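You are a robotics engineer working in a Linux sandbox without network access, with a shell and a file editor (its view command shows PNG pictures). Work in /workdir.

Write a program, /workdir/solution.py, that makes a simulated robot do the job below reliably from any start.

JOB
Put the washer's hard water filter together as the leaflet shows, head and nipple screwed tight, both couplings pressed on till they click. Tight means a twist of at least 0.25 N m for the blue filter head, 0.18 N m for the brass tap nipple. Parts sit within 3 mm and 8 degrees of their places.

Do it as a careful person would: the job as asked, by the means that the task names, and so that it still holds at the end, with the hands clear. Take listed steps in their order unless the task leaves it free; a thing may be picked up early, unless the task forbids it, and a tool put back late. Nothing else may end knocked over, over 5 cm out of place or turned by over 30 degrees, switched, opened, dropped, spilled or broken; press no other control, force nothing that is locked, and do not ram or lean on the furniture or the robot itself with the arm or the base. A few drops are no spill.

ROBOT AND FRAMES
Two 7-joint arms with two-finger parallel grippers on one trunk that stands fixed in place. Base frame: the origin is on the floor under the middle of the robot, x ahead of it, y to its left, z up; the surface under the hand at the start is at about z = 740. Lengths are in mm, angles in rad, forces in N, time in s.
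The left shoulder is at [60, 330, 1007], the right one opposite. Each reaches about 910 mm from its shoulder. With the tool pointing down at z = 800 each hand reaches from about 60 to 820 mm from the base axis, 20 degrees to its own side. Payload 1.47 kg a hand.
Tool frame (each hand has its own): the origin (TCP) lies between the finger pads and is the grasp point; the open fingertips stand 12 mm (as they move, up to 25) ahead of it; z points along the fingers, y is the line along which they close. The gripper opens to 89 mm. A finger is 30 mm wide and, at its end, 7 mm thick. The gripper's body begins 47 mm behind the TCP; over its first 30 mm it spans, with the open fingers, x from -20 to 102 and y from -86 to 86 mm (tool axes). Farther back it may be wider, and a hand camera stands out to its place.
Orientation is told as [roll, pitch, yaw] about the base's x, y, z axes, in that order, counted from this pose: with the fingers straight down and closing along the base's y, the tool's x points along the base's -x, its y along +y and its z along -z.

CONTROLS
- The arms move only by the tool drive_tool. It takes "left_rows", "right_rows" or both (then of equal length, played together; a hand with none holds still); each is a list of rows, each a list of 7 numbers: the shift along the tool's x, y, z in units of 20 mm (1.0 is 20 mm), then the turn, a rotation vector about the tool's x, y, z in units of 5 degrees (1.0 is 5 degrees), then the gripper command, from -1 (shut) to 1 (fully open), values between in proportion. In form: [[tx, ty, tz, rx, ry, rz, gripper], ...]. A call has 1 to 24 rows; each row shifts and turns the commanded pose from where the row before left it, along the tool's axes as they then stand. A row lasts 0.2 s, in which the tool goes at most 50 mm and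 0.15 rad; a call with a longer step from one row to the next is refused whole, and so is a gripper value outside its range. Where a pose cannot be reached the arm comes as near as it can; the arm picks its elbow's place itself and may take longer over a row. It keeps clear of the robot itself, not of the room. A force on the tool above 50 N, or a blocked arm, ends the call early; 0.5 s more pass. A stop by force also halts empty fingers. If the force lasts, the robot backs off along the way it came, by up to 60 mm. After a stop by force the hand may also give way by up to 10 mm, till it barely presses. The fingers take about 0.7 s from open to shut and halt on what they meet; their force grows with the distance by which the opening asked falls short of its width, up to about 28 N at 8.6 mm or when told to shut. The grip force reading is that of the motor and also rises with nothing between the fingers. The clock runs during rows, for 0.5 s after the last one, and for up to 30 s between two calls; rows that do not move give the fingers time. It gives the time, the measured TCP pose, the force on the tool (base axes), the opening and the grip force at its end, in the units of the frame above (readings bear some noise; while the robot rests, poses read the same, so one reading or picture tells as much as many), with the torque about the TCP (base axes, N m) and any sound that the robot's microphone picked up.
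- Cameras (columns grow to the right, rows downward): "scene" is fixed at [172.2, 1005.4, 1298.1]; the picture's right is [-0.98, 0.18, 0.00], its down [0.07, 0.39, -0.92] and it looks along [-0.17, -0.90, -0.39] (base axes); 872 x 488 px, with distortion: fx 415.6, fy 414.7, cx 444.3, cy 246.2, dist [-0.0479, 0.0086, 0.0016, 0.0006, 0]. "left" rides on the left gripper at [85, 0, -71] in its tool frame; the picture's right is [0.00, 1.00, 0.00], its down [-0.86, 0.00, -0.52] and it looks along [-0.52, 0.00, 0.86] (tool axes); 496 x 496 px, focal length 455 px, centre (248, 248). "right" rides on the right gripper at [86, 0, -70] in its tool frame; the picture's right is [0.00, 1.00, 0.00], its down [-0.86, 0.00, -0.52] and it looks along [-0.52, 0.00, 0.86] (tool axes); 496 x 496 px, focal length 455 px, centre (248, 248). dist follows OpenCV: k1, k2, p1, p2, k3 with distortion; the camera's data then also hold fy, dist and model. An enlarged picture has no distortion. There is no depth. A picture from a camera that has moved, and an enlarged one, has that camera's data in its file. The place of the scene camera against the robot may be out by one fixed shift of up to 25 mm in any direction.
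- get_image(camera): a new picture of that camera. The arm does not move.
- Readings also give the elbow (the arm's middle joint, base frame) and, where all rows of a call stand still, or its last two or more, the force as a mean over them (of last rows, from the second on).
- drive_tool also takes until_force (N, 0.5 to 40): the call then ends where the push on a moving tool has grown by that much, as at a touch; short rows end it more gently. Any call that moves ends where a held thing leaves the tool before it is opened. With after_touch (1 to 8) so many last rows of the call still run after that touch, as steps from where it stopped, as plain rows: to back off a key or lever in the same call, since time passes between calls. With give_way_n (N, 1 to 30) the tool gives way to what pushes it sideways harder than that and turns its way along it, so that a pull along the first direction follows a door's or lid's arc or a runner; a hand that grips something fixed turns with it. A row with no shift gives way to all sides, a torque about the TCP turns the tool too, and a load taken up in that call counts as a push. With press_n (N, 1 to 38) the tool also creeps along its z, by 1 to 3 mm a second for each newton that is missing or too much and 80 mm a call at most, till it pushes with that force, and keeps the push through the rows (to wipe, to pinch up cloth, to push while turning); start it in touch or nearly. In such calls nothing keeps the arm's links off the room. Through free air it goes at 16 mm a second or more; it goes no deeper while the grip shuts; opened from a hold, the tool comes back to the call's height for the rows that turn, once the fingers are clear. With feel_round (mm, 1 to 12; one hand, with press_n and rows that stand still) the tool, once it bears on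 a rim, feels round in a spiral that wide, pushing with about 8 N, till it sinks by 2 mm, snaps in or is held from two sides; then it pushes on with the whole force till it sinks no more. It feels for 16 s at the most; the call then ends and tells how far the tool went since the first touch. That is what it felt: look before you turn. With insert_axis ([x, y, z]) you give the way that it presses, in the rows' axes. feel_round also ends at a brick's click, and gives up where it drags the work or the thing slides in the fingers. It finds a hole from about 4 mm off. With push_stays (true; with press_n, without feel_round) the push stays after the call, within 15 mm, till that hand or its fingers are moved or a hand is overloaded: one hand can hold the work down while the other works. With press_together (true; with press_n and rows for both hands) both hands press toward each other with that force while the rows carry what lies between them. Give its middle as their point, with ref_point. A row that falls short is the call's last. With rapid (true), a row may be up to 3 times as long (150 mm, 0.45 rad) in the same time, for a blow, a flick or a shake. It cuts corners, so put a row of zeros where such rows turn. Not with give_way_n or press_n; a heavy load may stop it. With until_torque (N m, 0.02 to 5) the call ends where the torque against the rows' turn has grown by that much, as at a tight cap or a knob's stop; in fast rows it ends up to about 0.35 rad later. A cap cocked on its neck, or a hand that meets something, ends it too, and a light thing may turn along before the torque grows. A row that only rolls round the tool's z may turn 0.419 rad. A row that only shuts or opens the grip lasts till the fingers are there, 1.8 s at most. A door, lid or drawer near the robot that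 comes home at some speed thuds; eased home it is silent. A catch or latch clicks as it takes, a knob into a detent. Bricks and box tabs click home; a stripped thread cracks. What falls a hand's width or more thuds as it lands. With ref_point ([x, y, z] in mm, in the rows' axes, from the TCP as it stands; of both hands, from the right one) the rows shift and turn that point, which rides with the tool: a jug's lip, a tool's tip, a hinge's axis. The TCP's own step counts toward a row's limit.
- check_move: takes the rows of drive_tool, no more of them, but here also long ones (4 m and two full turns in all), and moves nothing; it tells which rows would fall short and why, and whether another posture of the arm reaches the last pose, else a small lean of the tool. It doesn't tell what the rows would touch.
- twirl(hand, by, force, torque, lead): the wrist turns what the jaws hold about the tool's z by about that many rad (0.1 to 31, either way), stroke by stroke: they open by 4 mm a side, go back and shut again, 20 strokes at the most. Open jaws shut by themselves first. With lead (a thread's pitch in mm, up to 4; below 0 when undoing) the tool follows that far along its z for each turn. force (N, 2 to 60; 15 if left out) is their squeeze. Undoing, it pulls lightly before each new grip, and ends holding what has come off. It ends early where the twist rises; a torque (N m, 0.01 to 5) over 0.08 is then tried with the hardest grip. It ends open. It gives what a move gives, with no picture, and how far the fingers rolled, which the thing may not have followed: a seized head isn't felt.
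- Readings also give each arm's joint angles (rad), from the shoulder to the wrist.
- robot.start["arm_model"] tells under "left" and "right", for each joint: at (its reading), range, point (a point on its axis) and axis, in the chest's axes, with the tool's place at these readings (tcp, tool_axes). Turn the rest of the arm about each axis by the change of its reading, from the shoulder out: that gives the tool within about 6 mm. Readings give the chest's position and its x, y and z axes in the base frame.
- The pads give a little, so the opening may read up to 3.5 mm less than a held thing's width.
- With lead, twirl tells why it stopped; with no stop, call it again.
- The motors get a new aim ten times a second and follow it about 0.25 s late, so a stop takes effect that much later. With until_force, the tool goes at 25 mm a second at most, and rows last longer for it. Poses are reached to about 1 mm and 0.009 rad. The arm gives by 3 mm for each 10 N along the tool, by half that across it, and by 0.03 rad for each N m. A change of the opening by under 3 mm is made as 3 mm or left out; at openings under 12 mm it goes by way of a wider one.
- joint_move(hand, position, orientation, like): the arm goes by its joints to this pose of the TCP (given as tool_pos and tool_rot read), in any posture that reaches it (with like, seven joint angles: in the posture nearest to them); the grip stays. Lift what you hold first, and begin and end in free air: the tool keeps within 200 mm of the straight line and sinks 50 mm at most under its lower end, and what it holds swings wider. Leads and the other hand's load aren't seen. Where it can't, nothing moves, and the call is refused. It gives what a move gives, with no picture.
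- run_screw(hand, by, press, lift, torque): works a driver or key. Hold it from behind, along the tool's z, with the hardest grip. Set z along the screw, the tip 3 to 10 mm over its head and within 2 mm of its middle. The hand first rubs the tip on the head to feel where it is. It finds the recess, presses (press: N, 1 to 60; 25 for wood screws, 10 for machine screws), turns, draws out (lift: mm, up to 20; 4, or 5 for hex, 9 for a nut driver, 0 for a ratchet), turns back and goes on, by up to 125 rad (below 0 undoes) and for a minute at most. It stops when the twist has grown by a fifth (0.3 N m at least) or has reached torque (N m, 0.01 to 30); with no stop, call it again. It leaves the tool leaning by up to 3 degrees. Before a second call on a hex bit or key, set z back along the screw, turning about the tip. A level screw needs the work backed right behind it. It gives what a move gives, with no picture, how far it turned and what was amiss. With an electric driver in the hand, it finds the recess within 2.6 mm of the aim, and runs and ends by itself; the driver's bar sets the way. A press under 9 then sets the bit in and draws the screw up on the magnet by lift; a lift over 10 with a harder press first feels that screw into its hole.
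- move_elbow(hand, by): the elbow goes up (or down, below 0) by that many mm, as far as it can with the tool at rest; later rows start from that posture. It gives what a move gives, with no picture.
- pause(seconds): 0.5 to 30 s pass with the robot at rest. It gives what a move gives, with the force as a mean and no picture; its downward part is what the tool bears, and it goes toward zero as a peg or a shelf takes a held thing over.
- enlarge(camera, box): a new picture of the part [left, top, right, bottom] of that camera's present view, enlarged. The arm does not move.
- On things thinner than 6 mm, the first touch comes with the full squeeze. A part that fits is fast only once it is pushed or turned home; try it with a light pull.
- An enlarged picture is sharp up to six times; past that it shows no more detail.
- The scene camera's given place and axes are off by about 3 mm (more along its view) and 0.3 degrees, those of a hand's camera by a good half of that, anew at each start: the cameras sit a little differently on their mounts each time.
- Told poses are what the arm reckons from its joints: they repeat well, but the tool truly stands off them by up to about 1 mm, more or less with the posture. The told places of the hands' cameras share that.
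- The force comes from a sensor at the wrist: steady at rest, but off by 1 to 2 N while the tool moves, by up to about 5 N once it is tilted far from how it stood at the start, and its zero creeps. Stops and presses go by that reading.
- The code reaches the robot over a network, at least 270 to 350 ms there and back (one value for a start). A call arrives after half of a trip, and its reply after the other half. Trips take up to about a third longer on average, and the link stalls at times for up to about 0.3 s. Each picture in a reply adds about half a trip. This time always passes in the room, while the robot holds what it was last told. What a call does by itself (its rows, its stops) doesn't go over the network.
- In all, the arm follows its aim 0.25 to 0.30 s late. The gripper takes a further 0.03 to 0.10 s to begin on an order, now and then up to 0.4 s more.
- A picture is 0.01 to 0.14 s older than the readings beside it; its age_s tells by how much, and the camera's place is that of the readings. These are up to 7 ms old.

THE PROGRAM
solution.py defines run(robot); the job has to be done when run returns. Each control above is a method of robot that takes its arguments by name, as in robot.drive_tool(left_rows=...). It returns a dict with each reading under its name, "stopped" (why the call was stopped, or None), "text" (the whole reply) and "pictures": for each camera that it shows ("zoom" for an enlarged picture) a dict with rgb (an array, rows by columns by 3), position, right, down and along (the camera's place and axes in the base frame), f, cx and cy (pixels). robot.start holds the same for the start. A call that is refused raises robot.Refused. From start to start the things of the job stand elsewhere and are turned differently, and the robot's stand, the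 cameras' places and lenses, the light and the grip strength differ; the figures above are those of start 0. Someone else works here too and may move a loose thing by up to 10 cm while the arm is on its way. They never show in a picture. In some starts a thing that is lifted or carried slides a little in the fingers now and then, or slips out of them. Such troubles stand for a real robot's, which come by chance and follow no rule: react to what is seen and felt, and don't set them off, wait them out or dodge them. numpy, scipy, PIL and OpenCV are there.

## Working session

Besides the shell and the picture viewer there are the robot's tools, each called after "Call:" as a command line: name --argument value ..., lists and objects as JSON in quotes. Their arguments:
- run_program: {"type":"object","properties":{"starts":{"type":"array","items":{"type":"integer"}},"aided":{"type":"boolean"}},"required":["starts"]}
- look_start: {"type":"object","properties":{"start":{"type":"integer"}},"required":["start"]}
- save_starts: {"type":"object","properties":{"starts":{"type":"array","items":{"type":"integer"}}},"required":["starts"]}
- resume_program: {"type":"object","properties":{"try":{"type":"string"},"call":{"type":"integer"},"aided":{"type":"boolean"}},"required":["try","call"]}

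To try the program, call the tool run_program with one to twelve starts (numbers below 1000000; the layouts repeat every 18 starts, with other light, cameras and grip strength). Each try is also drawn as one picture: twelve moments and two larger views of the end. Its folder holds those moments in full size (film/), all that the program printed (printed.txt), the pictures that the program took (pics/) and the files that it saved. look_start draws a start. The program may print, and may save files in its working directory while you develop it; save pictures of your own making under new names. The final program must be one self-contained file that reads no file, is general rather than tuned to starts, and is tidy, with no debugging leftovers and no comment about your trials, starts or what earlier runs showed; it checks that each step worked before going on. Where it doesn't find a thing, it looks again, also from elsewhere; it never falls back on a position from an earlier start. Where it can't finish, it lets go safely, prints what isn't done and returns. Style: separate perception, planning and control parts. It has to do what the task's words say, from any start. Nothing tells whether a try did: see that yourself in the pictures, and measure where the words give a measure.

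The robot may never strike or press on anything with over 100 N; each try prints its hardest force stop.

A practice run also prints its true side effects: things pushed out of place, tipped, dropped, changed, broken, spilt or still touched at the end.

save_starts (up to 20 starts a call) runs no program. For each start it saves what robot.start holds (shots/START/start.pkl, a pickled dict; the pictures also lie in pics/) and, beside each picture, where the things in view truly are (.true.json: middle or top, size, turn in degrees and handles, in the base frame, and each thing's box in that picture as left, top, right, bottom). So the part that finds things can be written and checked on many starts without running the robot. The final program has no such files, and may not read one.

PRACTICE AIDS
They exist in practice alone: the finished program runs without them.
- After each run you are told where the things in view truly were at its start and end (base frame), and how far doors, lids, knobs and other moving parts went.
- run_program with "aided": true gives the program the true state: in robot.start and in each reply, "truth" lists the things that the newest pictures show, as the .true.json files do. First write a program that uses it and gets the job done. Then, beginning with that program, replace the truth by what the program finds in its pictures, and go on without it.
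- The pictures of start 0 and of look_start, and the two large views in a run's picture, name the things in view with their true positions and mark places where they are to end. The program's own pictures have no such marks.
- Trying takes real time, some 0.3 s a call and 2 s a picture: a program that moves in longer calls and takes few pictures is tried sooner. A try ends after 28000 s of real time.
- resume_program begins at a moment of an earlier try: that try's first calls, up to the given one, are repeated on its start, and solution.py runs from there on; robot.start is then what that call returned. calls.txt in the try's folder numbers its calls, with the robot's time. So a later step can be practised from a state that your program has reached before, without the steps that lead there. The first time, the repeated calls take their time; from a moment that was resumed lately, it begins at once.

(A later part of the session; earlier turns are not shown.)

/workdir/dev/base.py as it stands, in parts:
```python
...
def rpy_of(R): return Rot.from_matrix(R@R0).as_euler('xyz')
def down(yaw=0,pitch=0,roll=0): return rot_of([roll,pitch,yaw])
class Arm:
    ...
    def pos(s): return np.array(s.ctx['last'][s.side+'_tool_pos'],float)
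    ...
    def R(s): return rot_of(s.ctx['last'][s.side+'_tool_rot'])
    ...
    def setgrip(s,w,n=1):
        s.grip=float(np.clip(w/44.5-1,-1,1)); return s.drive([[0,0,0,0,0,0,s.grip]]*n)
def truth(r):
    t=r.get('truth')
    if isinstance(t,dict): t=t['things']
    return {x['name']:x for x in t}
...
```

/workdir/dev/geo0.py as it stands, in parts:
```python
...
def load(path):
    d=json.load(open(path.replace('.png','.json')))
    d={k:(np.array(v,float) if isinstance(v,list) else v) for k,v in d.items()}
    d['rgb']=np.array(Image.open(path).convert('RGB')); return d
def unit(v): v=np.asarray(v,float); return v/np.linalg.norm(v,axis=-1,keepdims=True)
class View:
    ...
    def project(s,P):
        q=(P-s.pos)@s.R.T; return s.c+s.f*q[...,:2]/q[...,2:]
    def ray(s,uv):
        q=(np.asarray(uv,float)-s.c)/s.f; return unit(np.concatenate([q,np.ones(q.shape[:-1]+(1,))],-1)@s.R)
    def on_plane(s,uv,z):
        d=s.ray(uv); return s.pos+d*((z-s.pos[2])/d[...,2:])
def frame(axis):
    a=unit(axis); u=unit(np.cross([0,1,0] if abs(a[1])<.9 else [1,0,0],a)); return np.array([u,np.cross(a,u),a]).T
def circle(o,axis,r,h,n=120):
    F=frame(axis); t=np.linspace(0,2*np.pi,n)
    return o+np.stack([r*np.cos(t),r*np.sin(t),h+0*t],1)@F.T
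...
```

View /tmp/a.png

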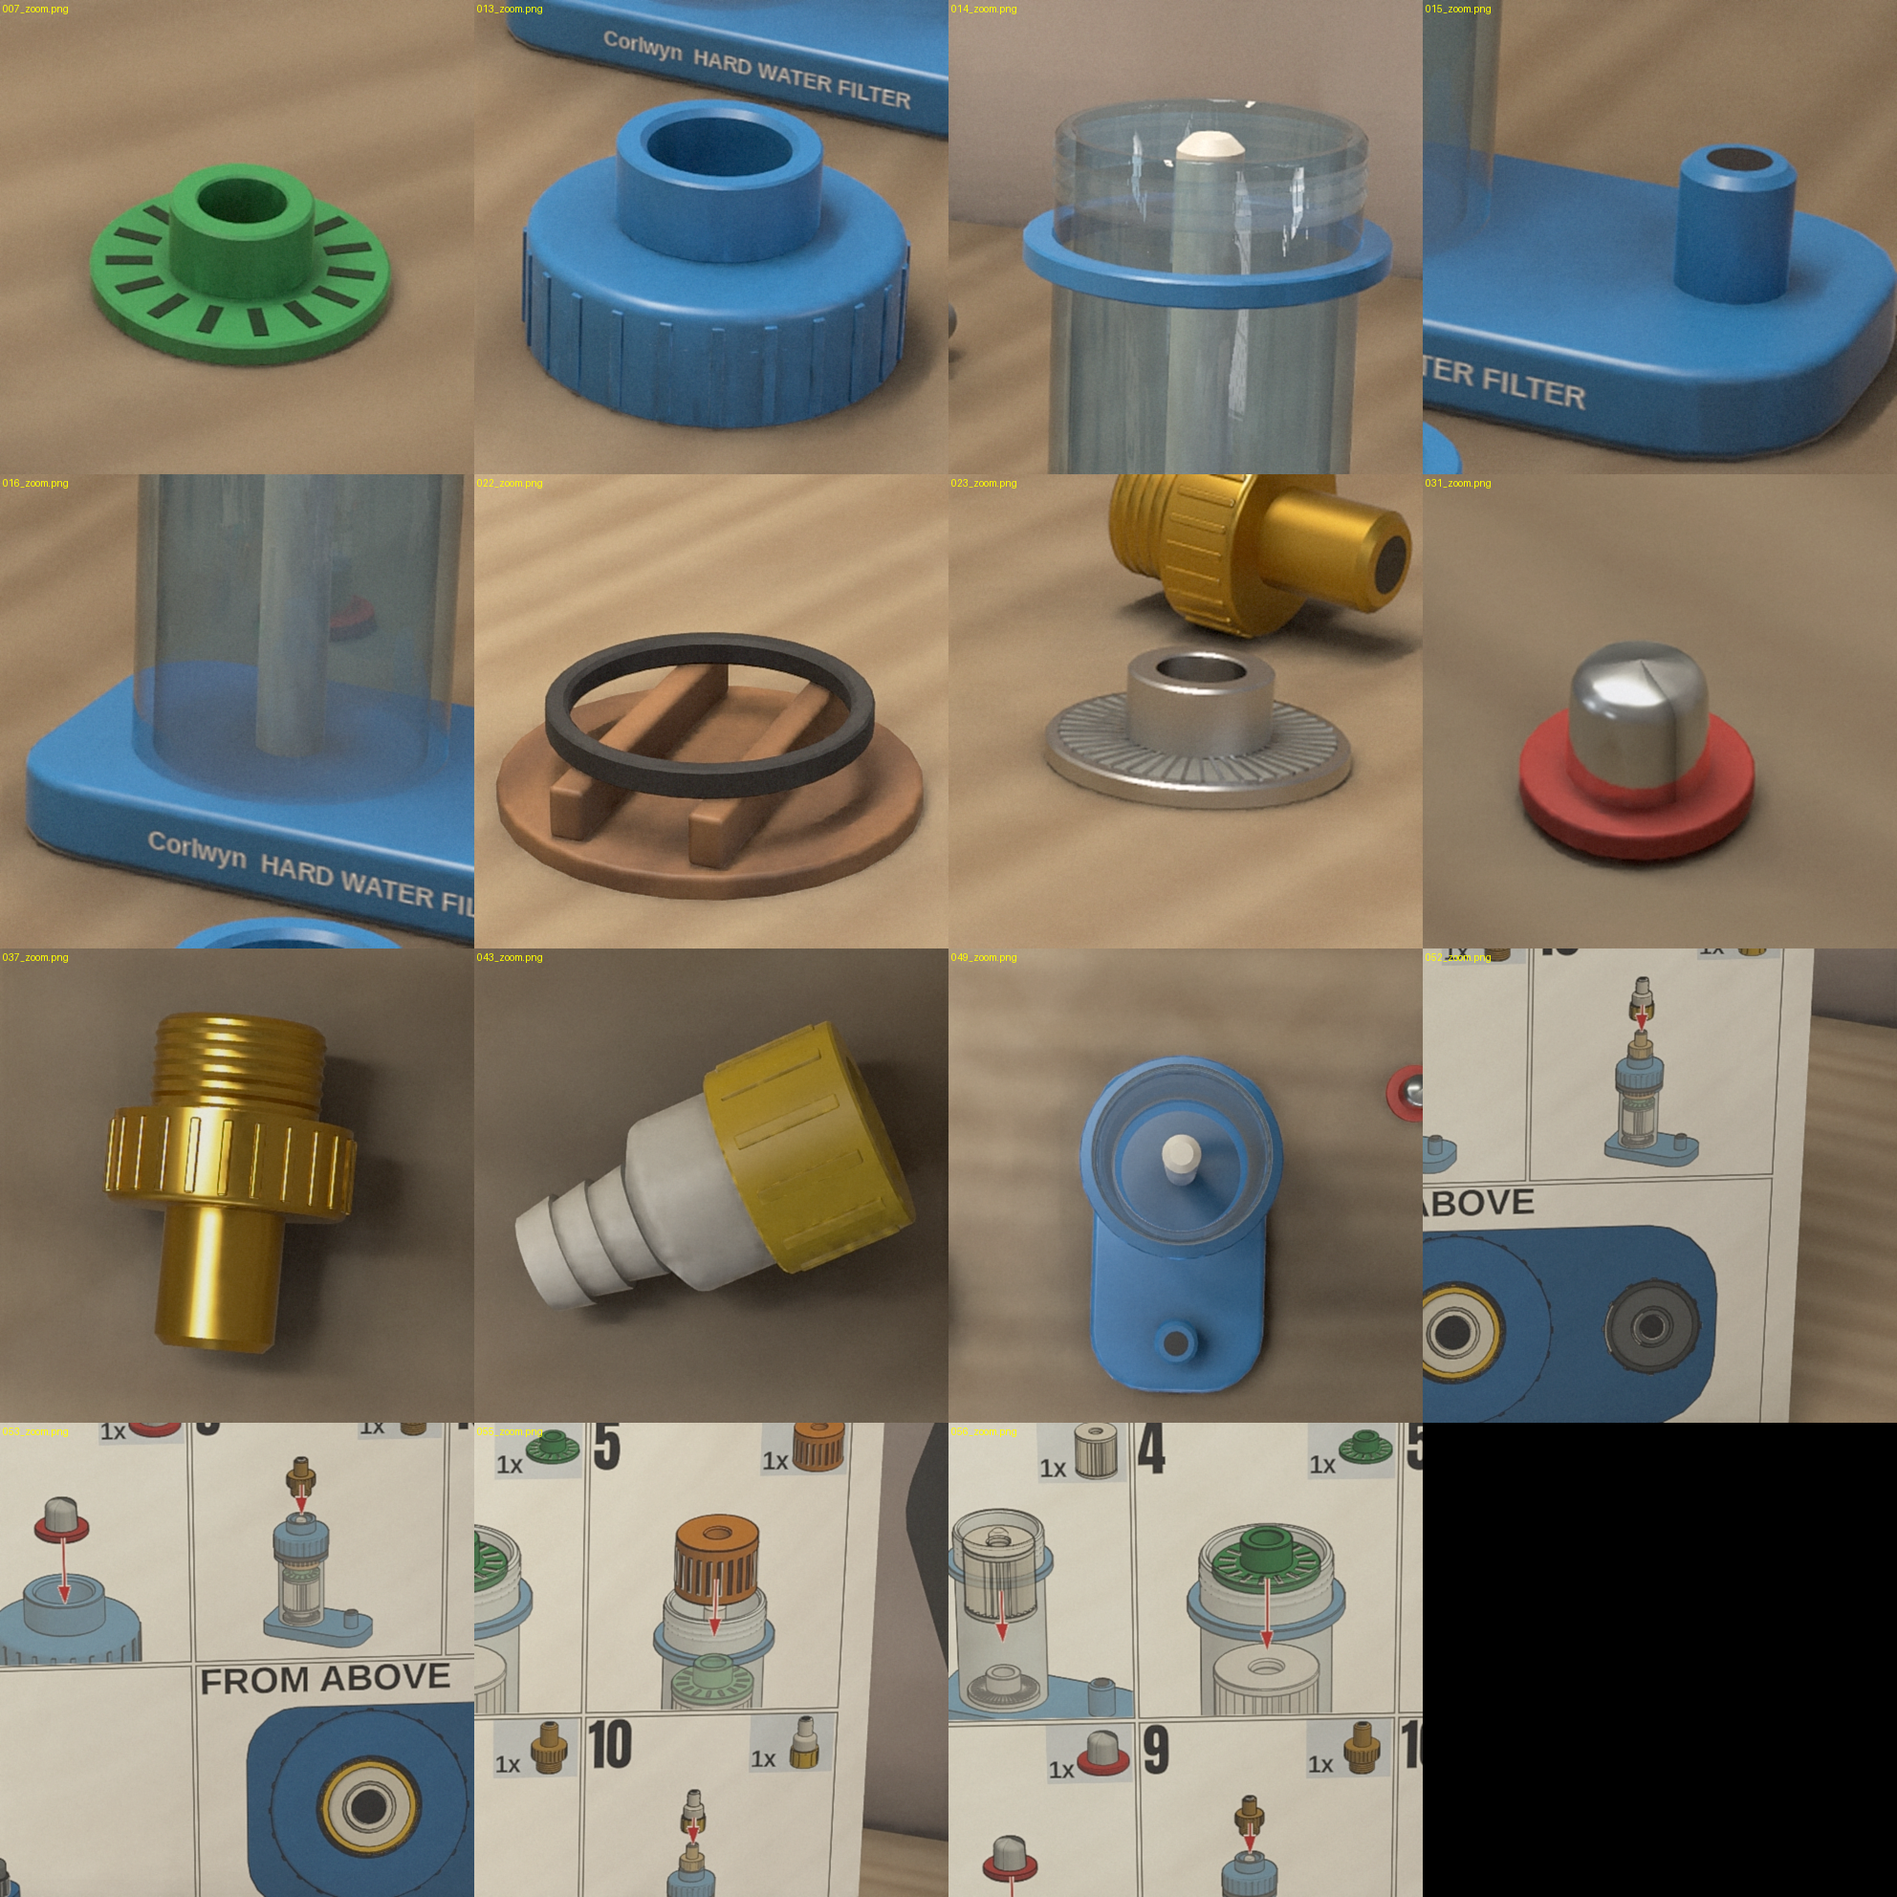

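```bash
cd /workdir; cat > dev/solid0.py <<'EOF'
from geo0 import *
from scipy.ndimage import map_coordinates
from scipy.optimize import least_squares
class Solid:
    # profile: list of (r,h,crease) counter-clockwise in (r,h): bottom axis -> outside -> top
    def __init__(s,prof):
        p=np.array(prof,float); s.p=p[:,:2]; s.crease=p[:,2]>0
        d=np.roll(s.p,-1,0)-s.p; s.len=np.linalg.norm(d,axis=1); s.n=np.stack([d[:,1],-d[:,0]],1)/np.maximum(s.len,1e-9)[:,None]
        s.h0=s.p[:,1].min()-1
        s.occ=np.zeros((int((s.p[:,1].max()-s.h0+2)*10),int(s.p[:,0].max()*10+20)),np.uint8)
        cv2.fillPoly(s.occ,[np.round((s.p-[0,s.h0])*10).astype(np.int32)],1)
        s.occ=cv2.erode(s.occ,np.ones((3,3),np.uint8))
    def edges(s,eye,spacing=1.0):
        """returns list idx info: (vertex i, frac, phi, kind)"""
        rho,phc,zc=np.hypot(eye[0],eye[1]),np.arctan2(eye[1],eye[0]),eye[2]
        I=[];Fr=[];Ph=[];K=[]
        N=len(s.p)
        for i,(r,h) in enumerate(s.p):
            if r>.5:
                ph=np.linspace(0,2*np.pi,max(12,int(2*np.pi*r/spacing)),endpoint=False)
                a,b=[s.n[j,0]*(rho*np.cos(ph-phc)-r)+s.n[j,1]*(zc-h)>0 for j in (i-1,i)]
                keep=(a^b)|(a&b&s.crease[i]); ph=ph[keep]
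                I+=[i]*len(ph);Fr+=[0]*len(ph);Ph+=list(ph);K+=[0]*len(ph)
            if s.n[i,0]>.1 and s.len[i]>1.5:
                c=(s.n[i,0]*r-s.n[i,1]*(zc-h))/(s.n[i,0]*max(rho,1e-6))
                if abs(c)<1:
                    m=max(1,int(s.len[i]/spacing)); fr=(np.arange(m)+.5)/m
                    for sg in (-1,1):
                        I+=[i]*m;Fr+=list(fr);Ph+=[phc+sg*np.arccos(c)]*m;K+=[1]*m
        I,Fr,Ph,K=map(np.array,(I,Fr,Ph,K))
        P,T=s.points(s.p,I,Fr,Ph,K)
        t=np.concatenate([np.arange(.4,4,.4),np.arange(4,60,1.)])
        Q=P[:,None]+unit(eye-P)[:,None]*t[:,None]
        ri=np.minimum(np.round(np.hypot(Q[...,0],Q[...,1])*10).astype(int),s.occ.shape[1]-1); hi=np.clip(np.round((Q[...,2]-s.h0)*10).astype(int),0,s.occ.shape[0]-1)
        vis=~s.occ[hi,ri].any(1)
        return I[vis],Fr[vis],Ph[vis],K[vis]
    @staticmethod
    def points(p,I,Fr,Ph,K):
        d=np.roll(p,-1,0)-p; q=p[I]+d[I]*Fr[:,None]; c,sn=np.cos(Ph),np.sin(Ph)
        P=np.stack([q[:,0]*c,q[:,0]*sn,q[:,1]],1)
        T=np.where(K[:,None]==0,np.stack([-sn,c,0*c],1),np.stack([d[I,0]*c,d[I,0]*sn,d[I,1]],1))
        return P,unit(T)
def find_edges(img,uv,n,rng):
    t=np.arange(-rng-1,rng+1.01,.5)
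    S=uv[:,None]+n[:,None]*t[:,None]
    v=cv2.remap(img,S[...,0].astype(np.float32),S[...,1].astype(np.float32),cv2.INTER_LINEAR,borderMode=cv2.BORDER_REPLICATE)
    g=np.linalg.norm(v[:,4:]-v[:,:-4],axis=2); t=t[2:-2]
    k=np.argmax(g*np.exp(-(t/rng)**2),1)
    return t[k],g[np.arange(len(k)),k]
def fit(views,model,x0,prior,ranges=(25,18,12,8,6,4,4,3,3)):
    """model(x,j)-> profile, origin, axis"""
    x=np.array(x0,float); imgs=[cv2.GaussianBlur(np.sqrt(v.rgb.astype(np.float32)),(0,0),1.0) for v in views]
    for rng in ranges:
        obs=[]
        for j,v in enumerate(views):
            prof,o,a=model(x,j); S=Solid(prof); F=frame(a); e=S.edges((v.pos-o)@F,.7)
            P,T=S.points(S.p,*e); uv=v.project(o+P@F.T); tg=unit(v.project(o+(P+.1*T)@F.T)-uv); n=tg[:,::-1]*[1,-1]
            d,g=find_edges(imgs[j],uv,n,rng); w=np.minimum(g/.8,1)*((uv>3)&(uv<492)).all(1)
            obs.append((e,uv+n*d[:,None],n,w))
        pr=np.array(prior,float) if rng<10 else np.where(np.array(prior)>2.5,prior,1e-3)
        def res(x):
            out=[(x-x0)/pr]
            for j,v in enumerate(views):
                prof,o,a=model(x,j); e,tgt,n,w=obs[j]
                P,_=Solid.points(np.array(prof)[:,:2],*e)
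                out.append(((v.project(o+P@frame(a).T)-tgt)*n).sum(1)*w)
            return np.concatenate(out)
        x=least_squares(res,x,loss='soft_l1',f_scale=.7).x
    ims=[]
    for j,v in enumerate(views):
        prof,o,a=model(x,j); S=Solid(prof); F=frame(a); e=S.edges((v.pos-o)@F,.7); P,T=S.points(S.p,*e)
        im=(255*(v.rgb/255.)**.75).astype(np.uint8)
        for p in v.project(o+P@F.T): cv2.circle(im,(int(round(p[0])),int(round(p[1]))),0,(255,0,255),-1)
        ims.append(im)
    return x,ims
EOF
cat > dev/calib.py <<'EOF'
from solid0 import *
np.set_printoptions(precision=2,suppress=True,linewidth=160)
V=lambda r,n:View(load(f'../runs/00{r}_start3/pics/{n:03d}_zoom.png'))
out=[]
def go(name,views,prof,q0,o,head=None,tilt=0):
    nv=len(views);nq=len(q0)
    def model(x,j):
        v=views[j]; sh=x[nq+2*j]*v.R[0]+x[nq+2*j+1]*v.R[1]
        if head is None: return prof(*x[:nq]),np.array(o)+sh,np.array([0,0,1.])
        hd=np.radians(head+x[-2]); tl=np.radians(tilt+x[-1]); a=np.array([np.cos(hd)*np.cos(tl),np.sin(hd)*np.cos(tl),-np.sin(tl)])
        H=prof(*x[:nq])[-1][1]
        return prof(*x[:nq]),np.array(o)+sh-a*H/2,a
    x0=np.array(list(q0)+[0,0]*nv+([0,0] if head is not None else []),float)
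    x,ims=fit(views,model,x0,[1]*nq+[30,30]*nv+([30,3] if head is not None else []))
    print(name,x[:nq],x[nq:]); out.extend(ims)
disc=lambda R,t,rb,H,ri:[(ri,0,0),(R,0,0),(R,t,1),(rb,t,1),(rb,H,1),(ri,H,1)]
go('green',[V(3,30),V(4,7)],disc,[19,2.5,9,12,5.8],[458,62,740])
go('steel',[V(3,49),V(4,23)],disc,[19,2.5,9,12,5.8],[597,-159,740])
cart=lambda R,H,ri:[(ri,0,0),(R,0,0),(R,H,1),(ri,H,1)]
go('orange',[V(3,18)],cart,[18.5,26,6],[541,236,740])
go('white',[V(3,24)],cart,[18.5,36,6],[421,139,740])
go('ring',[V(3,36),V(4,22)],cart,[27.5,5,24],[571,31,753])
go('head',[V(3,43),V(4,13)],lambda R,h,rb,H,ri:[(0,0,0),(R,0,0),(R,h-1,1),(R-1,h,0),(rb,h,1),(rb,H,1),(ri+1,H,1),(ri,H-1,1),(ri,20,1),(0,20,0)],[27,20,14,31,10.3],[404,-81,740])
go('washer',[V(3,61),V(4,31)],lambda R,t,r,h,H:[(0,0,0),(R,0,0),(R,t,1),(r,t,0),(r,h,0),(r*.7,h+(H-h)*.7,0),(0,H,0)],[10,2.5,5.7,11,14],[475,-271,740])
go('nipple',[V(3,55),V(4,37)],lambda rt,h1,R,h2,rs,H:[(0,0,0),(rt,0,1),(rt,h1,1),(R,h1,1),(R,h2,1),(rs,h2,1),(rs,H-1.2,1),(rs-1.2,H,1),(0,H,0)],[9.8,11,13.7,22,6.8,38],[616,-211,754],177,2)
cp=lambda R,h1,r2,h2,h3,rb,H:[(0,0,0),(R,0,1),(R,h1,1),(r2,h1,1),(r2,h2,0),(rb,h3,0),(rb,H-4,0),(rb-.8,H,1),(0,H,0)]
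go('yellow',[V(3,66),V(4,43)],cp,[13.3,17,11,27,31,6.5,46],[438,-383,752],114,10)
go('grey',[V(3,72)],cp,[13.3,17,11,27,31,6.5,46],[586,-359,752],-98,10)
bc=np.array([427,-190.])
go('flange',[V(4,14),V(4,49),V(3,78)],lambda R,h1,h2,ri,H:[(ri,h1,0),(R,h1,0),(R,h2,1),(ri,h2,1)],[27.5,84,87,23,102],[452,-191,740])
go('spigot',[V(4,15),V(4,49),V(3,78)],lambda r,h1,H:[(0,h1,0),(r,h1,1),(r,H-1.2,1),(r-1.2,H,1),(0,H,0)],[6.8,12,28],[392,-189,740])
while len(out)%5: out.append(np.zeros_like(out[0]))
W=np.vstack([np.hstack([o[::-1,::-1] for o in out[i:i+5]]) for i in range(0,len(out),5)])
Image.fromarray(W).resize((2000,2000)).save('/tmp/a.png')
EOF
cd dev; time python3 calib.py
```

```text
green [18.89  2.82  9.03 11.96  5.51] [ 0.3   0.91 -0.53 -0.63]
steel [18.71  2.66  8.85 11.69  5.78] [ 0.72 -1.   -1.56 -0.49]
orange [18.77 24.8   5.53] [0.69 2.2 ]
white [18.64 35.53  5.52] [0.97 1.42]
ring [27.68  4.   23.78] [0.99 1.82 0.28 0.09]
head [27.59 18.38 14.64 31.2  10.52] [ 0.27 -1.03 -0.56 -0.49]
washer [ 9.85  2.94  5.73 11.02 13.63] [ 1.28 -1.13  1.77 -1.1 ]
nipple [ 9.93 10.98 13.97 21.64  7.07 37.96] [ 1.09 -1.27  1.17 -0.36 -0.13  0.48]
yellow [13.13 17.03 11.15 27.02 31.02  6.59 46.05] [ 1.04 -0.6   0.86 -0.5  -0.09  0.12]
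grey [13.95 16.89 11.7  27.97 31.78  5.79 46.54] [ 1.38 -0.82  2.41 -0.27]
flange [ 27.23  90.99  94.49  23.15 102.  ] [ 0.01 -8.71 -0.18 -1.86  5.26 -8.22]
spigot [  7.2  -42.2  -25.38] [-5.39 48.96  0.79 -9.41  5.69 36.36]
real	0m6.195s
user	0m7.013s
sys	0m0.236s
```

View /tmp/a.png

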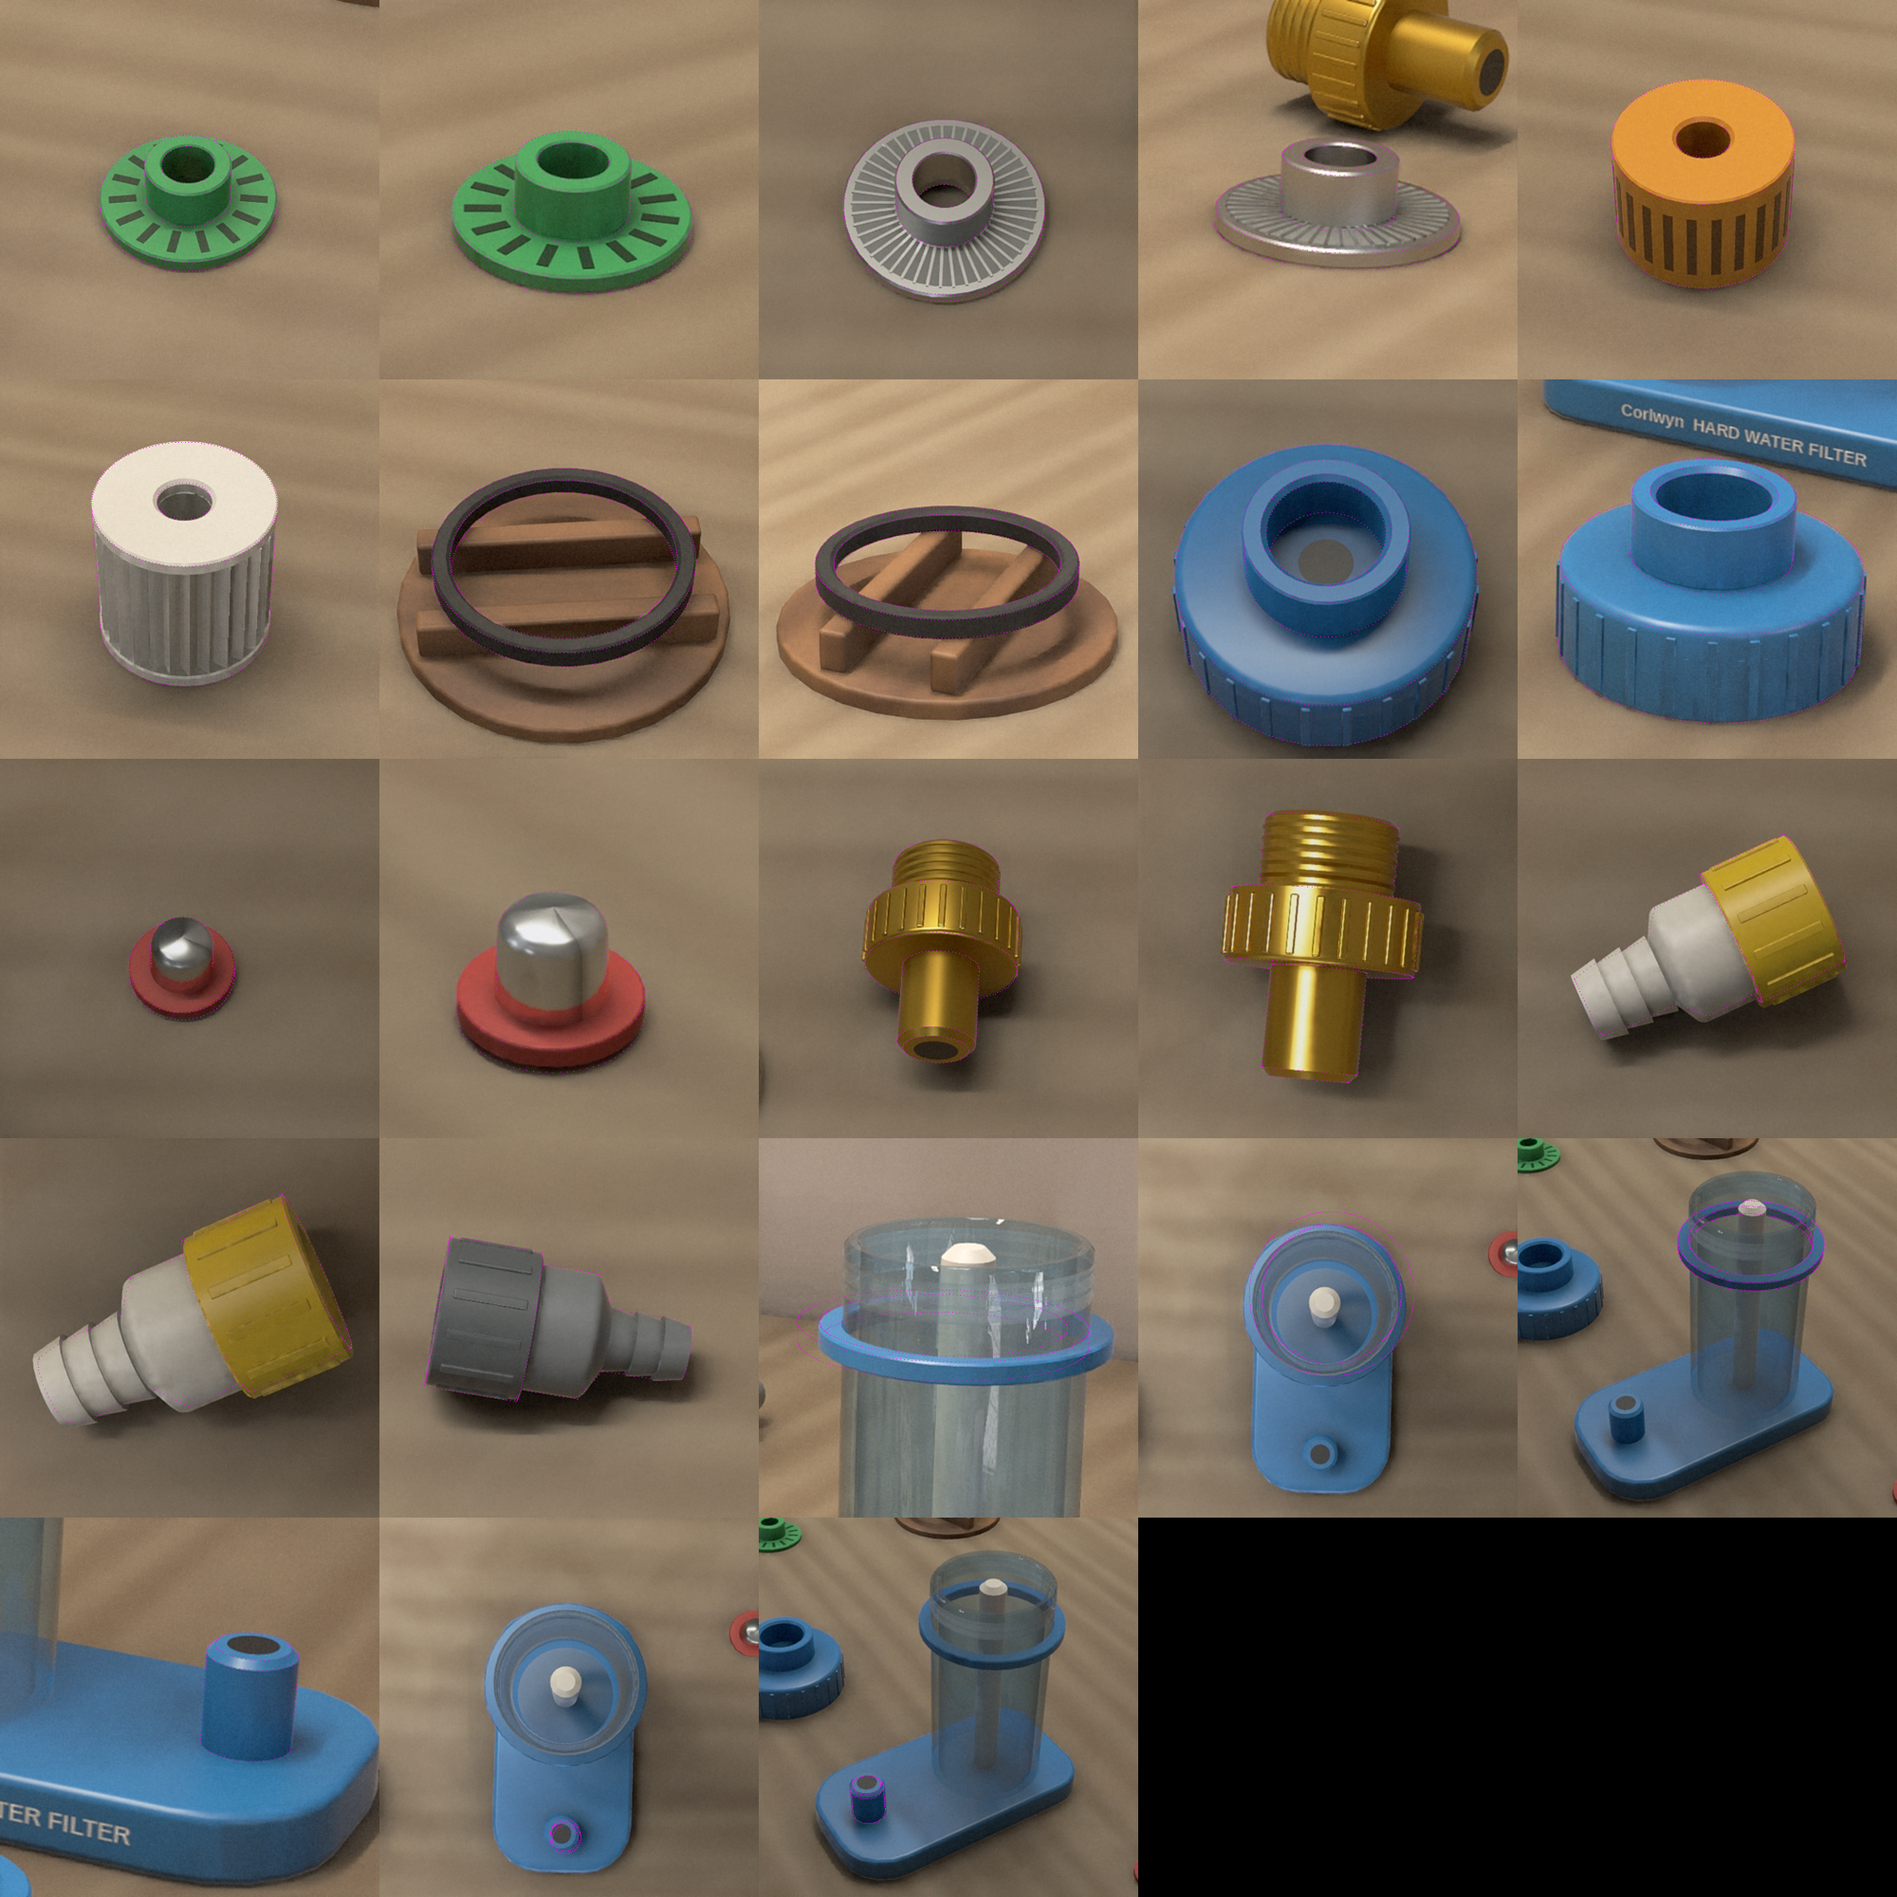

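```bash
cd /workdir/dev; cat > tri.py <<'EOF'
from geo0 import *
np.set_printoptions(precision=2,suppress=True,linewidth=160)
V=lambda r,n:View(load(f'../runs/00{r}_start3/pics/{n:03d}_zoom.png'))
def tri(obs):
    A=np.zeros((3,3));b=np.zeros(3)
    for v,uv in obs:
        d=v.ray(np.array(uv)-.5); M=np.eye(3)-np.outer(d,d); A+=M;b+=M@v.pos
    return np.linalg.solve(A,b)
rod=tri([(V(4,49),(252.6,281.4)),(V(4,14),(222.8,354.3)),(V(3,78),(190,410))]);print(rod)
sp=tri([(V(4,49),(258.8,84.2)),(V(4,15),(165.3,329.6)),(V(3,78),(355,151))]);print(sp,np.linalg.norm((rod-sp)[:2]))
v=V(4,49)
for m in [(1111,1330),(1289,1330),(1197,1417)]:
    uv=496-(np.array(m)-966)*496/483; print(v.on_plane(uv,751))
v=V(4,14)
def at_axis(v,uv):
    d=v.ray(uv); t=((rod[:2]-v.pos[:2])@d[:2])/(d[:2]@d[:2]); p=v.pos+t*d; return np.linalg.norm((p-rod)[:2]),p[2]-740
for nm,m in dict(topL=(1074,138),topR=(1394,143),flL=(1043,240),flL2=(1043,258),flR=(1418,245),flR2=(1418,265),rodL=(1198,155),rodR=(1268,155),tipL=(1215,138),tipR=(1250,138),inL=(1089,135),tubeL=(1070,400),tubeR=(1380,400)).items():
    print(nm,at_axis(v,496-(np.array(m)-[966,0])*496/483))
EOF
python3 tri.py; cat ../runs/004_start3/calls.txt | sed -n 15,32p; python3 -c "
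from PIL import Image
Image.open('../runs/004_start3/pics/014_zoom.png').rotate(180).resize((992,992),Image.LANCZOS).save('/tmp/a.png')"
```

```text
[ 446.76 -189.11  841.15]
[ 390.34 -187.07  768.07] 56.45960889467552
[ 401.41 -157.76  751.  ]
[ 401.37 -216.82  751.  ]
[ 372.7  -186.28  751.  ]
topL (np.float64(22.836585898988456), np.float64(100.97296949789438))
topR (np.float64(23.450961731060858), np.float64(101.56562749486466))
flL (np.float64(27.037402886772753), np.float64(85.72732144224983))
flL2 (np.float64(26.982182732075238), np.float64(83.00728702846084))
flR (np.float64(27.763623727982225), np.float64(86.70560176186723))
flR2 (np.float64(27.93899037007227), np.float64(83.72064614694705))
rodL (np.float64(4.736218078164276), np.float64(98.75266537060202))
rodR (np.float64(5.408546231679288), np.float64(99.04831578887104))
tipL (np.float64(2.3644535234196025), np.float64(101.32330752128462))
tipR (np.float64(2.6993798148342316), np.float64(101.46776758894691))
inL (np.float64(20.666133163292415), np.float64(101.43503986397297))
tubeL (np.float64(22.50009354254153), np.float64(61.20194659777667))
tubeR (np.float64(23.565753904745538), np.float64(62.871903329915995))
15 14.4 s drive_tool
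16 15.8 s drive_tool
17 16.9 s drive_tool
18 17.2 s get_image
19 17.6 s enlarge
20 18.0 s enlarge
21 21.1 s drive_tool
22 22.1 s drive_tool
23 25.2 s drive_tool
24 27.4 s drive_tool
25 27.7 s get_image
26 28.1 s enlarge
27 29.3 s drive_tool
28 32.8 s drive_tool
29 34.4 s drive_tool
30 34.6 s get_image
31 35.1 s enlarge
32 36.4 s drive_tool
```

View /workdir/runs/004_start3/film.png

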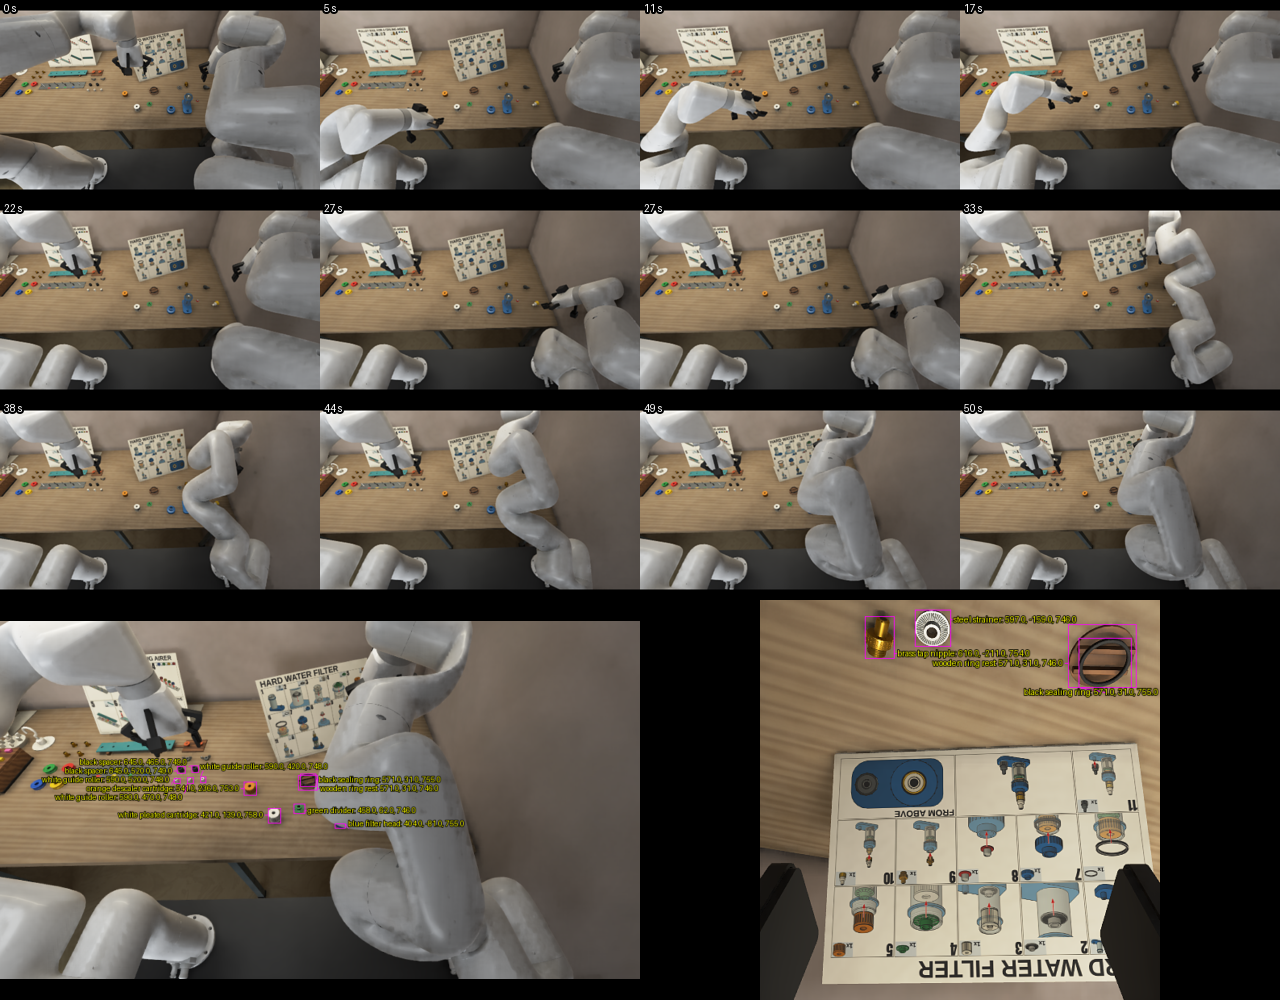

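```bash
cd /workdir; cat >> dev/base.py <<'EOF'
class Kin:
    def __init__(s,m,chest):
        s.at=np.array(m['at']); s.lim=np.array(m['range']); s.pt=np.array(m['point'])+chest; s.ax=np.array(m['axis']); s.ax/=np.linalg.norm(s.ax,axis=1)[:,None]
        s.tcp=np.array(m['tcp'])+chest; s.R=Rot.from_matrix(np.array(m['tool_axes']).T).as_matrix()
    def fk(s,q):
        Rs=Rot.from_rotvec(s.ax*(np.array(q)-s.at)[:,None]).as_matrix()
        R=np.eye(3);t=np.zeros(3);P=[];A=[]
        for i in range(7):
            P.append(R@s.pt[i]+t);A.append(R@s.ax[i])
            t=t+R@(s.pt[i]-Rs[i]@s.pt[i]);R=R@Rs[i]
        return R@s.tcp+t,R@s.R,np.array(P),np.array(A)
    def ik(s,p,R,q,it=60,pull=0.3):
        q=np.array(q,float)
        for k in range(it):
            t,Rq,P,A=s.fk(q)
            e=np.r_[(p-t)/300,Rot.from_matrix(R@Rq.T).as_rotvec()]
            J=np.vstack([np.cross(A,t-P).T/300,A.T])
            Ji=J.T@np.linalg.inv(J@J.T+1e-3*np.eye(6))
            n=np.zeros(7); n[2]=-q[2]*pull*(k<it-8)
            d=Ji@e+n-Ji@(J@n)
            q=np.clip(q+d*min(1,.4/max(1e-9,abs(d).max())),s.lim[:,0]+.02,s.lim[:,1]-.02)
        return q,np.linalg.norm(e)*300
EOF
cd dev; python3 - <<'EOF'
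from base import *
np.set_printoptions(precision=2,suppress=True,linewidth=160)
for s in range(18):
    d=pickle.load(open(f'../shots/{s}/start.pkl','rb'))
    print(s,d['left_joint angles'],d['right_joint angles'],d['right_elbow'])
d=pickle.load(open('../shots/0/start.pkl','rb'))
for side in ('left','right'):
    K=Kin(d['arm_model'][side],np.array(d['chest position']))
    t,R,P,A=K.fk(np.zeros(7)); print(side,t,R,P,A,sep='\n')
EOF
```

```text
0 [0.501, 0.154, 0.202, 1.744, -0.033, 1.246, -2.431] [-1.049, -1.077, 0.408, 2.429, 0.363, 1.74, 2.358] [-39.0, -116.0, 1188.1]
1 [0.476, -0.113, 0.031, 1.943, 0.003, 1.309, -2.634] [0.344, -0.604, 0.072, 2.403, 0.047, 1.342, -2.749] [-57.2, -367.9, 1278.0]
2 [0.696, -0.236, -0.241, 2.087, -0.059, 1.285, -2.667] [0.347, -0.452, -0.07, 2.217, -0.031, 1.375, -2.85] [-15.1, -361.1, 1294.1]
3 [0.478, -0.099, 0.04, 1.918, 0.003, 1.323, -2.623] [-1.011, -0.876, 0.794, 2.201, 0.579, 1.63, 2.747] [-15.0, -139.0, 1222.9]
4 [0.504, 0.148, 0.202, 1.648, -0.03, 1.349, -2.431] [-1.37, -0.452, 0.813, 2.175, 0.335, 1.306, 2.438] [78.0, -229.0, 1285.8]
5 [0.648, -0.105, 0.086, 1.808, 0.01, 1.438, -2.409] [-1.054, -0.44, 0.761, 2.103, 0.307, 1.377, 2.738] [47.0, -234.1, 1288.1]
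6 [0.464, 0.138, 0.236, 1.583, -0.033, 1.424, -2.44] [-1.117, -0.658, 0.833, 2.117, 0.469, 1.511, 2.71] [28.0, -177.1, 1260.1]
7 [1.052, -0.33, -0.358, 1.96, -0.115, 1.494, -2.423] [-1.14, -0.569, 0.88, 2.028, 0.429, 1.506, 2.768] [42.9, -195.0, 1271.9]
8 [0.48, -0.087, 0.045, 1.955, 0.005, 1.272, -2.618] [-1.138, -1.107, 0.824, 2.431, 0.717, 1.627, 2.503] [-8.1, -89.9, 1169.9]
9 [0.869, -0.271, -0.195, 1.998, -0.052, 1.41, -2.452] [0.351, -0.482, -0.089, 2.241, -0.042, 1.381, -2.862] [-22.9, -365.1, 1291.0]
10 [0.693, -0.201, -0.232, 2.138, -0.049, 1.203, -2.658] [0.349, -0.417, -0.051, 2.192, -0.021, 1.365, -2.834] [-6.3, -357.1, 1296.0]
11 [0.716, 0.297, 0.084, 1.501, -0.024, 1.342, -2.34] [-1.367, -0.41, 0.887, 2.115, 0.325, 1.306, 2.532] [82.0, -236.9, 1288.8]
12 [0.705, 0.279, 0.08, 1.562, -0.023, 1.3, -2.351] [-1.278, -0.461, 0.75, 2.154, 0.316, 1.347, 2.489] [66.9, -227.9, 1286.9]
13 [0.173, 0.405, 0.492, 1.461, -0.194, 1.323, -2.464] [-1.246, -0.485, 0.747, 2.07, 0.325, 1.449, 2.539] [61.0, -220.9, 1283.9]
14 [0.475, -0.113, 0.035, 2.004, 0.0, 1.25, -2.634] [-1.166, -0.567, 0.74, 1.995, 0.372, 1.587, 2.637] [43.0, -202.1, 1275.0]
15 [0.628, -0.162, 0.068, 1.845, 0.012, 1.457, -2.449] [-0.96, -0.665, 0.641, 2.251, 0.38, 1.461, 2.669] [0.9, -191.2, 1263.0]
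16 [0.737, 0.024, 0.08, 1.628, -0.002, 1.491, -2.323] [-1.101, -1.103, 0.658, 2.475, 0.579, 1.653, 2.429] [-21.0, -99.0, 1176.0]
17 [0.883, -0.293, -0.215, 2.023, -0.065, 1.407, -2.454] [-1.056, -0.864, 0.752, 2.091, 0.555, 1.731, 2.73] [-6.0, -139.9, 1226.0]
left
[ -40.96  329.79 1889.36]
[[-1.  0. -0.]
 [-0. -1. -0.]
 [-0. -0.  1.]]
[[  60.1   329.9  1007.1 ]
 [  60.1   329.9  1007.1 ]
 [  60.08  329.9  1300.13]
 [ 112.6   329.9  1300.08]
 [  35.08  329.83 1642.56]
 [  35.08  329.83 1642.56]
 [ -40.94  329.85 1739.56]]
[[ 0.  0. -1.]
 [-0.  1.  0.]
 [ 0.  0. -1.]
 [-0.  1. -0.]
 [-0. -0. -1.]
 [-0.  1.  0.]
 [ 0.  0. -1.]]
right
[ -40.86 -330.1  1889.41]
[[-1.  0.  0.]
 [-0. -1. -0.]
 [ 0. -0.  1.]]
[[  60.1  -330.1  1007.1 ]
 [  60.1  -330.1  1007.1 ]
 [  60.11 -330.12 1300.12]
 [ 112.61 -330.08 1300.13]
 [  35.12 -330.08 1642.67]
 [  35.12 -330.08 1642.67]
 [ -40.85 -330.12 1739.61]]
[[ 0.  0.  1.]
 [ 0.  1.  0.]
 [-0.  0.  1.]
 [-0.  1.  0.]
 [-0. -0.  1.]
 [-0.  1.  0.]
 [ 0. -0.  1.]]
```

```bash
cd /workdir; cat >> dev/base.py <<'EOF'
np.set_printoptions(precision=2,suppress=True,linewidth=160)
def tip(w): return 12+np.sqrt(55**2-(35.465-(89-w)/2)**2)-42.04
class Arm2(Arm):
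    def __init__(s,robot,side,ctx):
        super().__init__(robot,side,ctx)
        m=robot.start.get('arm_model') or pickle.loads(ARMM)
        s.K=Kin(m[side],np.array([0,0,1007.])); s.sg=1 if side=='right' else -1
        s.grip=float(np.clip(robot.start[side+'_opening']/44.5-1,-1,1))
    @property
    def q(s): return np.array(s.ctx['last'][s.side+'_joint angles'])
    def solve(s,p,R):
        p=np.array(p,float); w=p-246*R[:,2]; th=np.arctan2(w[1]+330*s.sg,w[0]-60)
        best=None
        for j7 in (-2,0,2):
            q,e=s.K.ik(p,R,[s.sg*th,0.2,0,1.7,0,1.2,j7])
            if best is None or e<best[1]-.5: best=(q,e)
        return best
    def heading(s,p): return np.arctan2(p[1]+330*s.sg,p[0]-60)
    def jm(s,p,R):
        q,e=s.solve(p,R); t0=s.ctx['last']['clock']
        r=s.robot.joint_move(hand=s.side,position=[float(v) for v in p],orientation=[float(v) for v in rpy_of(R)],like=[float(v) for v in q])
        s.ctx['last']=r
        print('jm',s.side,'e',round(e,1),'dq',s.q-q,'dp',s.pos-p,'dt',round(r['clock']-t0,1),r['stopped'])
        return r
    def rep(s,tag):
        r=s.ctx['last']; extra=[l for l in r['text'].split('\n') if not l.startswith(('left_','right_','chest','clock','head pan','left joints','right joints'))]
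        print(tag,r['clock'],s.pos,rpy_of(s.R),'F',r[s.side+'_wrist_force'],'T',r[s.side+'_wrist_torque'],'open',r[s.side+'_opening'],r[s.side+'_gripper_force'],extra)
    def snap(s,names=()):
        r=s.robot.get_image(camera=s.side); T=truth(r)
        for n in T:
            if any(k in n for k in names): print('   true',n,T[n]['centre'],T[n]['yaw'],T[n]['tilt'])
        return r
def bowl_axis(T):
    b=T['clear filter bowl']; y=np.radians(b['yaw']); u=np.array([np.cos(y),np.sin(y),0])
    c=np.array(b['centre']); c[2]=740
    return c-20*u,u
EOF
python3 - <<'EOF' >> dev/base.py
import pickle
d=pickle.load(open('/workdir/shots/3/start.pkl','rb'))
print('ARMM=',repr(pickle.dumps(d['arm_model'])))
EOF
cat dev/base.py > solution.py; cat >> solution.py <<'EOF'
def run(robot):
    ctx={'last':robot.start}
    L=Arm2(robot,'left',ctx);A=Arm2(robot,'right',ctx)
    T=truth(robot.start); ax,u=bowl_axis(T)
    C=lambda n:np.array(T[n]['centre'])
    L.jm([400,330,1000],down(1.57))
    p=np.array([520,-100,800.]); R=down(A.heading(p)-1.0)
    A.jm(p+[0,0,100],R)
    for w in (89,55,37,18):
        A.go([p[0],p[1],740+tip(w)+8],R); A.setgrip(w); A.go([p[0],p[1],740+tip(w)-8],R,step=2,until_force=3); A.rep(f'touch {w} {tip(w)}'); A.snap()
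        A.go(p,R)
    def insert(name,w,H,grab,lower):
        c=C(name); R=down(A.heading(c)-1.0)
        A.go([A.pos[0],A.pos[1],930]); A.jm([c[0],c[1],930],R); A.setgrip(w+20)
        z=740+H-grab+tip(w)
        A.go([c[0],c[1],z+30],R);A.go([c[0],c[1],z],R); A.rep('at'); A.setgrip(0); A.rep('grip'); A.snap([name])
        A.go([c[0],c[1],z+125],R); R=down(A.heading(ax)-1.0)
        A.go([ax[0],ax[1],z+125],R);A.go([ax[0],ax[1],z+106],R); A.snap([name,'bowl']); A.rep('above')
        A.go([ax[0],ax[1],z+102-lower],R,step=2,until_force=4); A.rep('in'); A.snap([name,'bowl'])
        A.setgrip(w+10); A.rep('open'); A.go([ax[0],ax[1],930],R); A.rep('up'); A.snap([name,'bowl'])
    insert('steel strainer',18,12,7,8)
    insert('white pleated cartridge',37,36,10,24)
    insert('green divider',18,12,7,8)
    insert('orange descaler cartridge',37,26,8,16)
EOF
```

```text
(no output)
```

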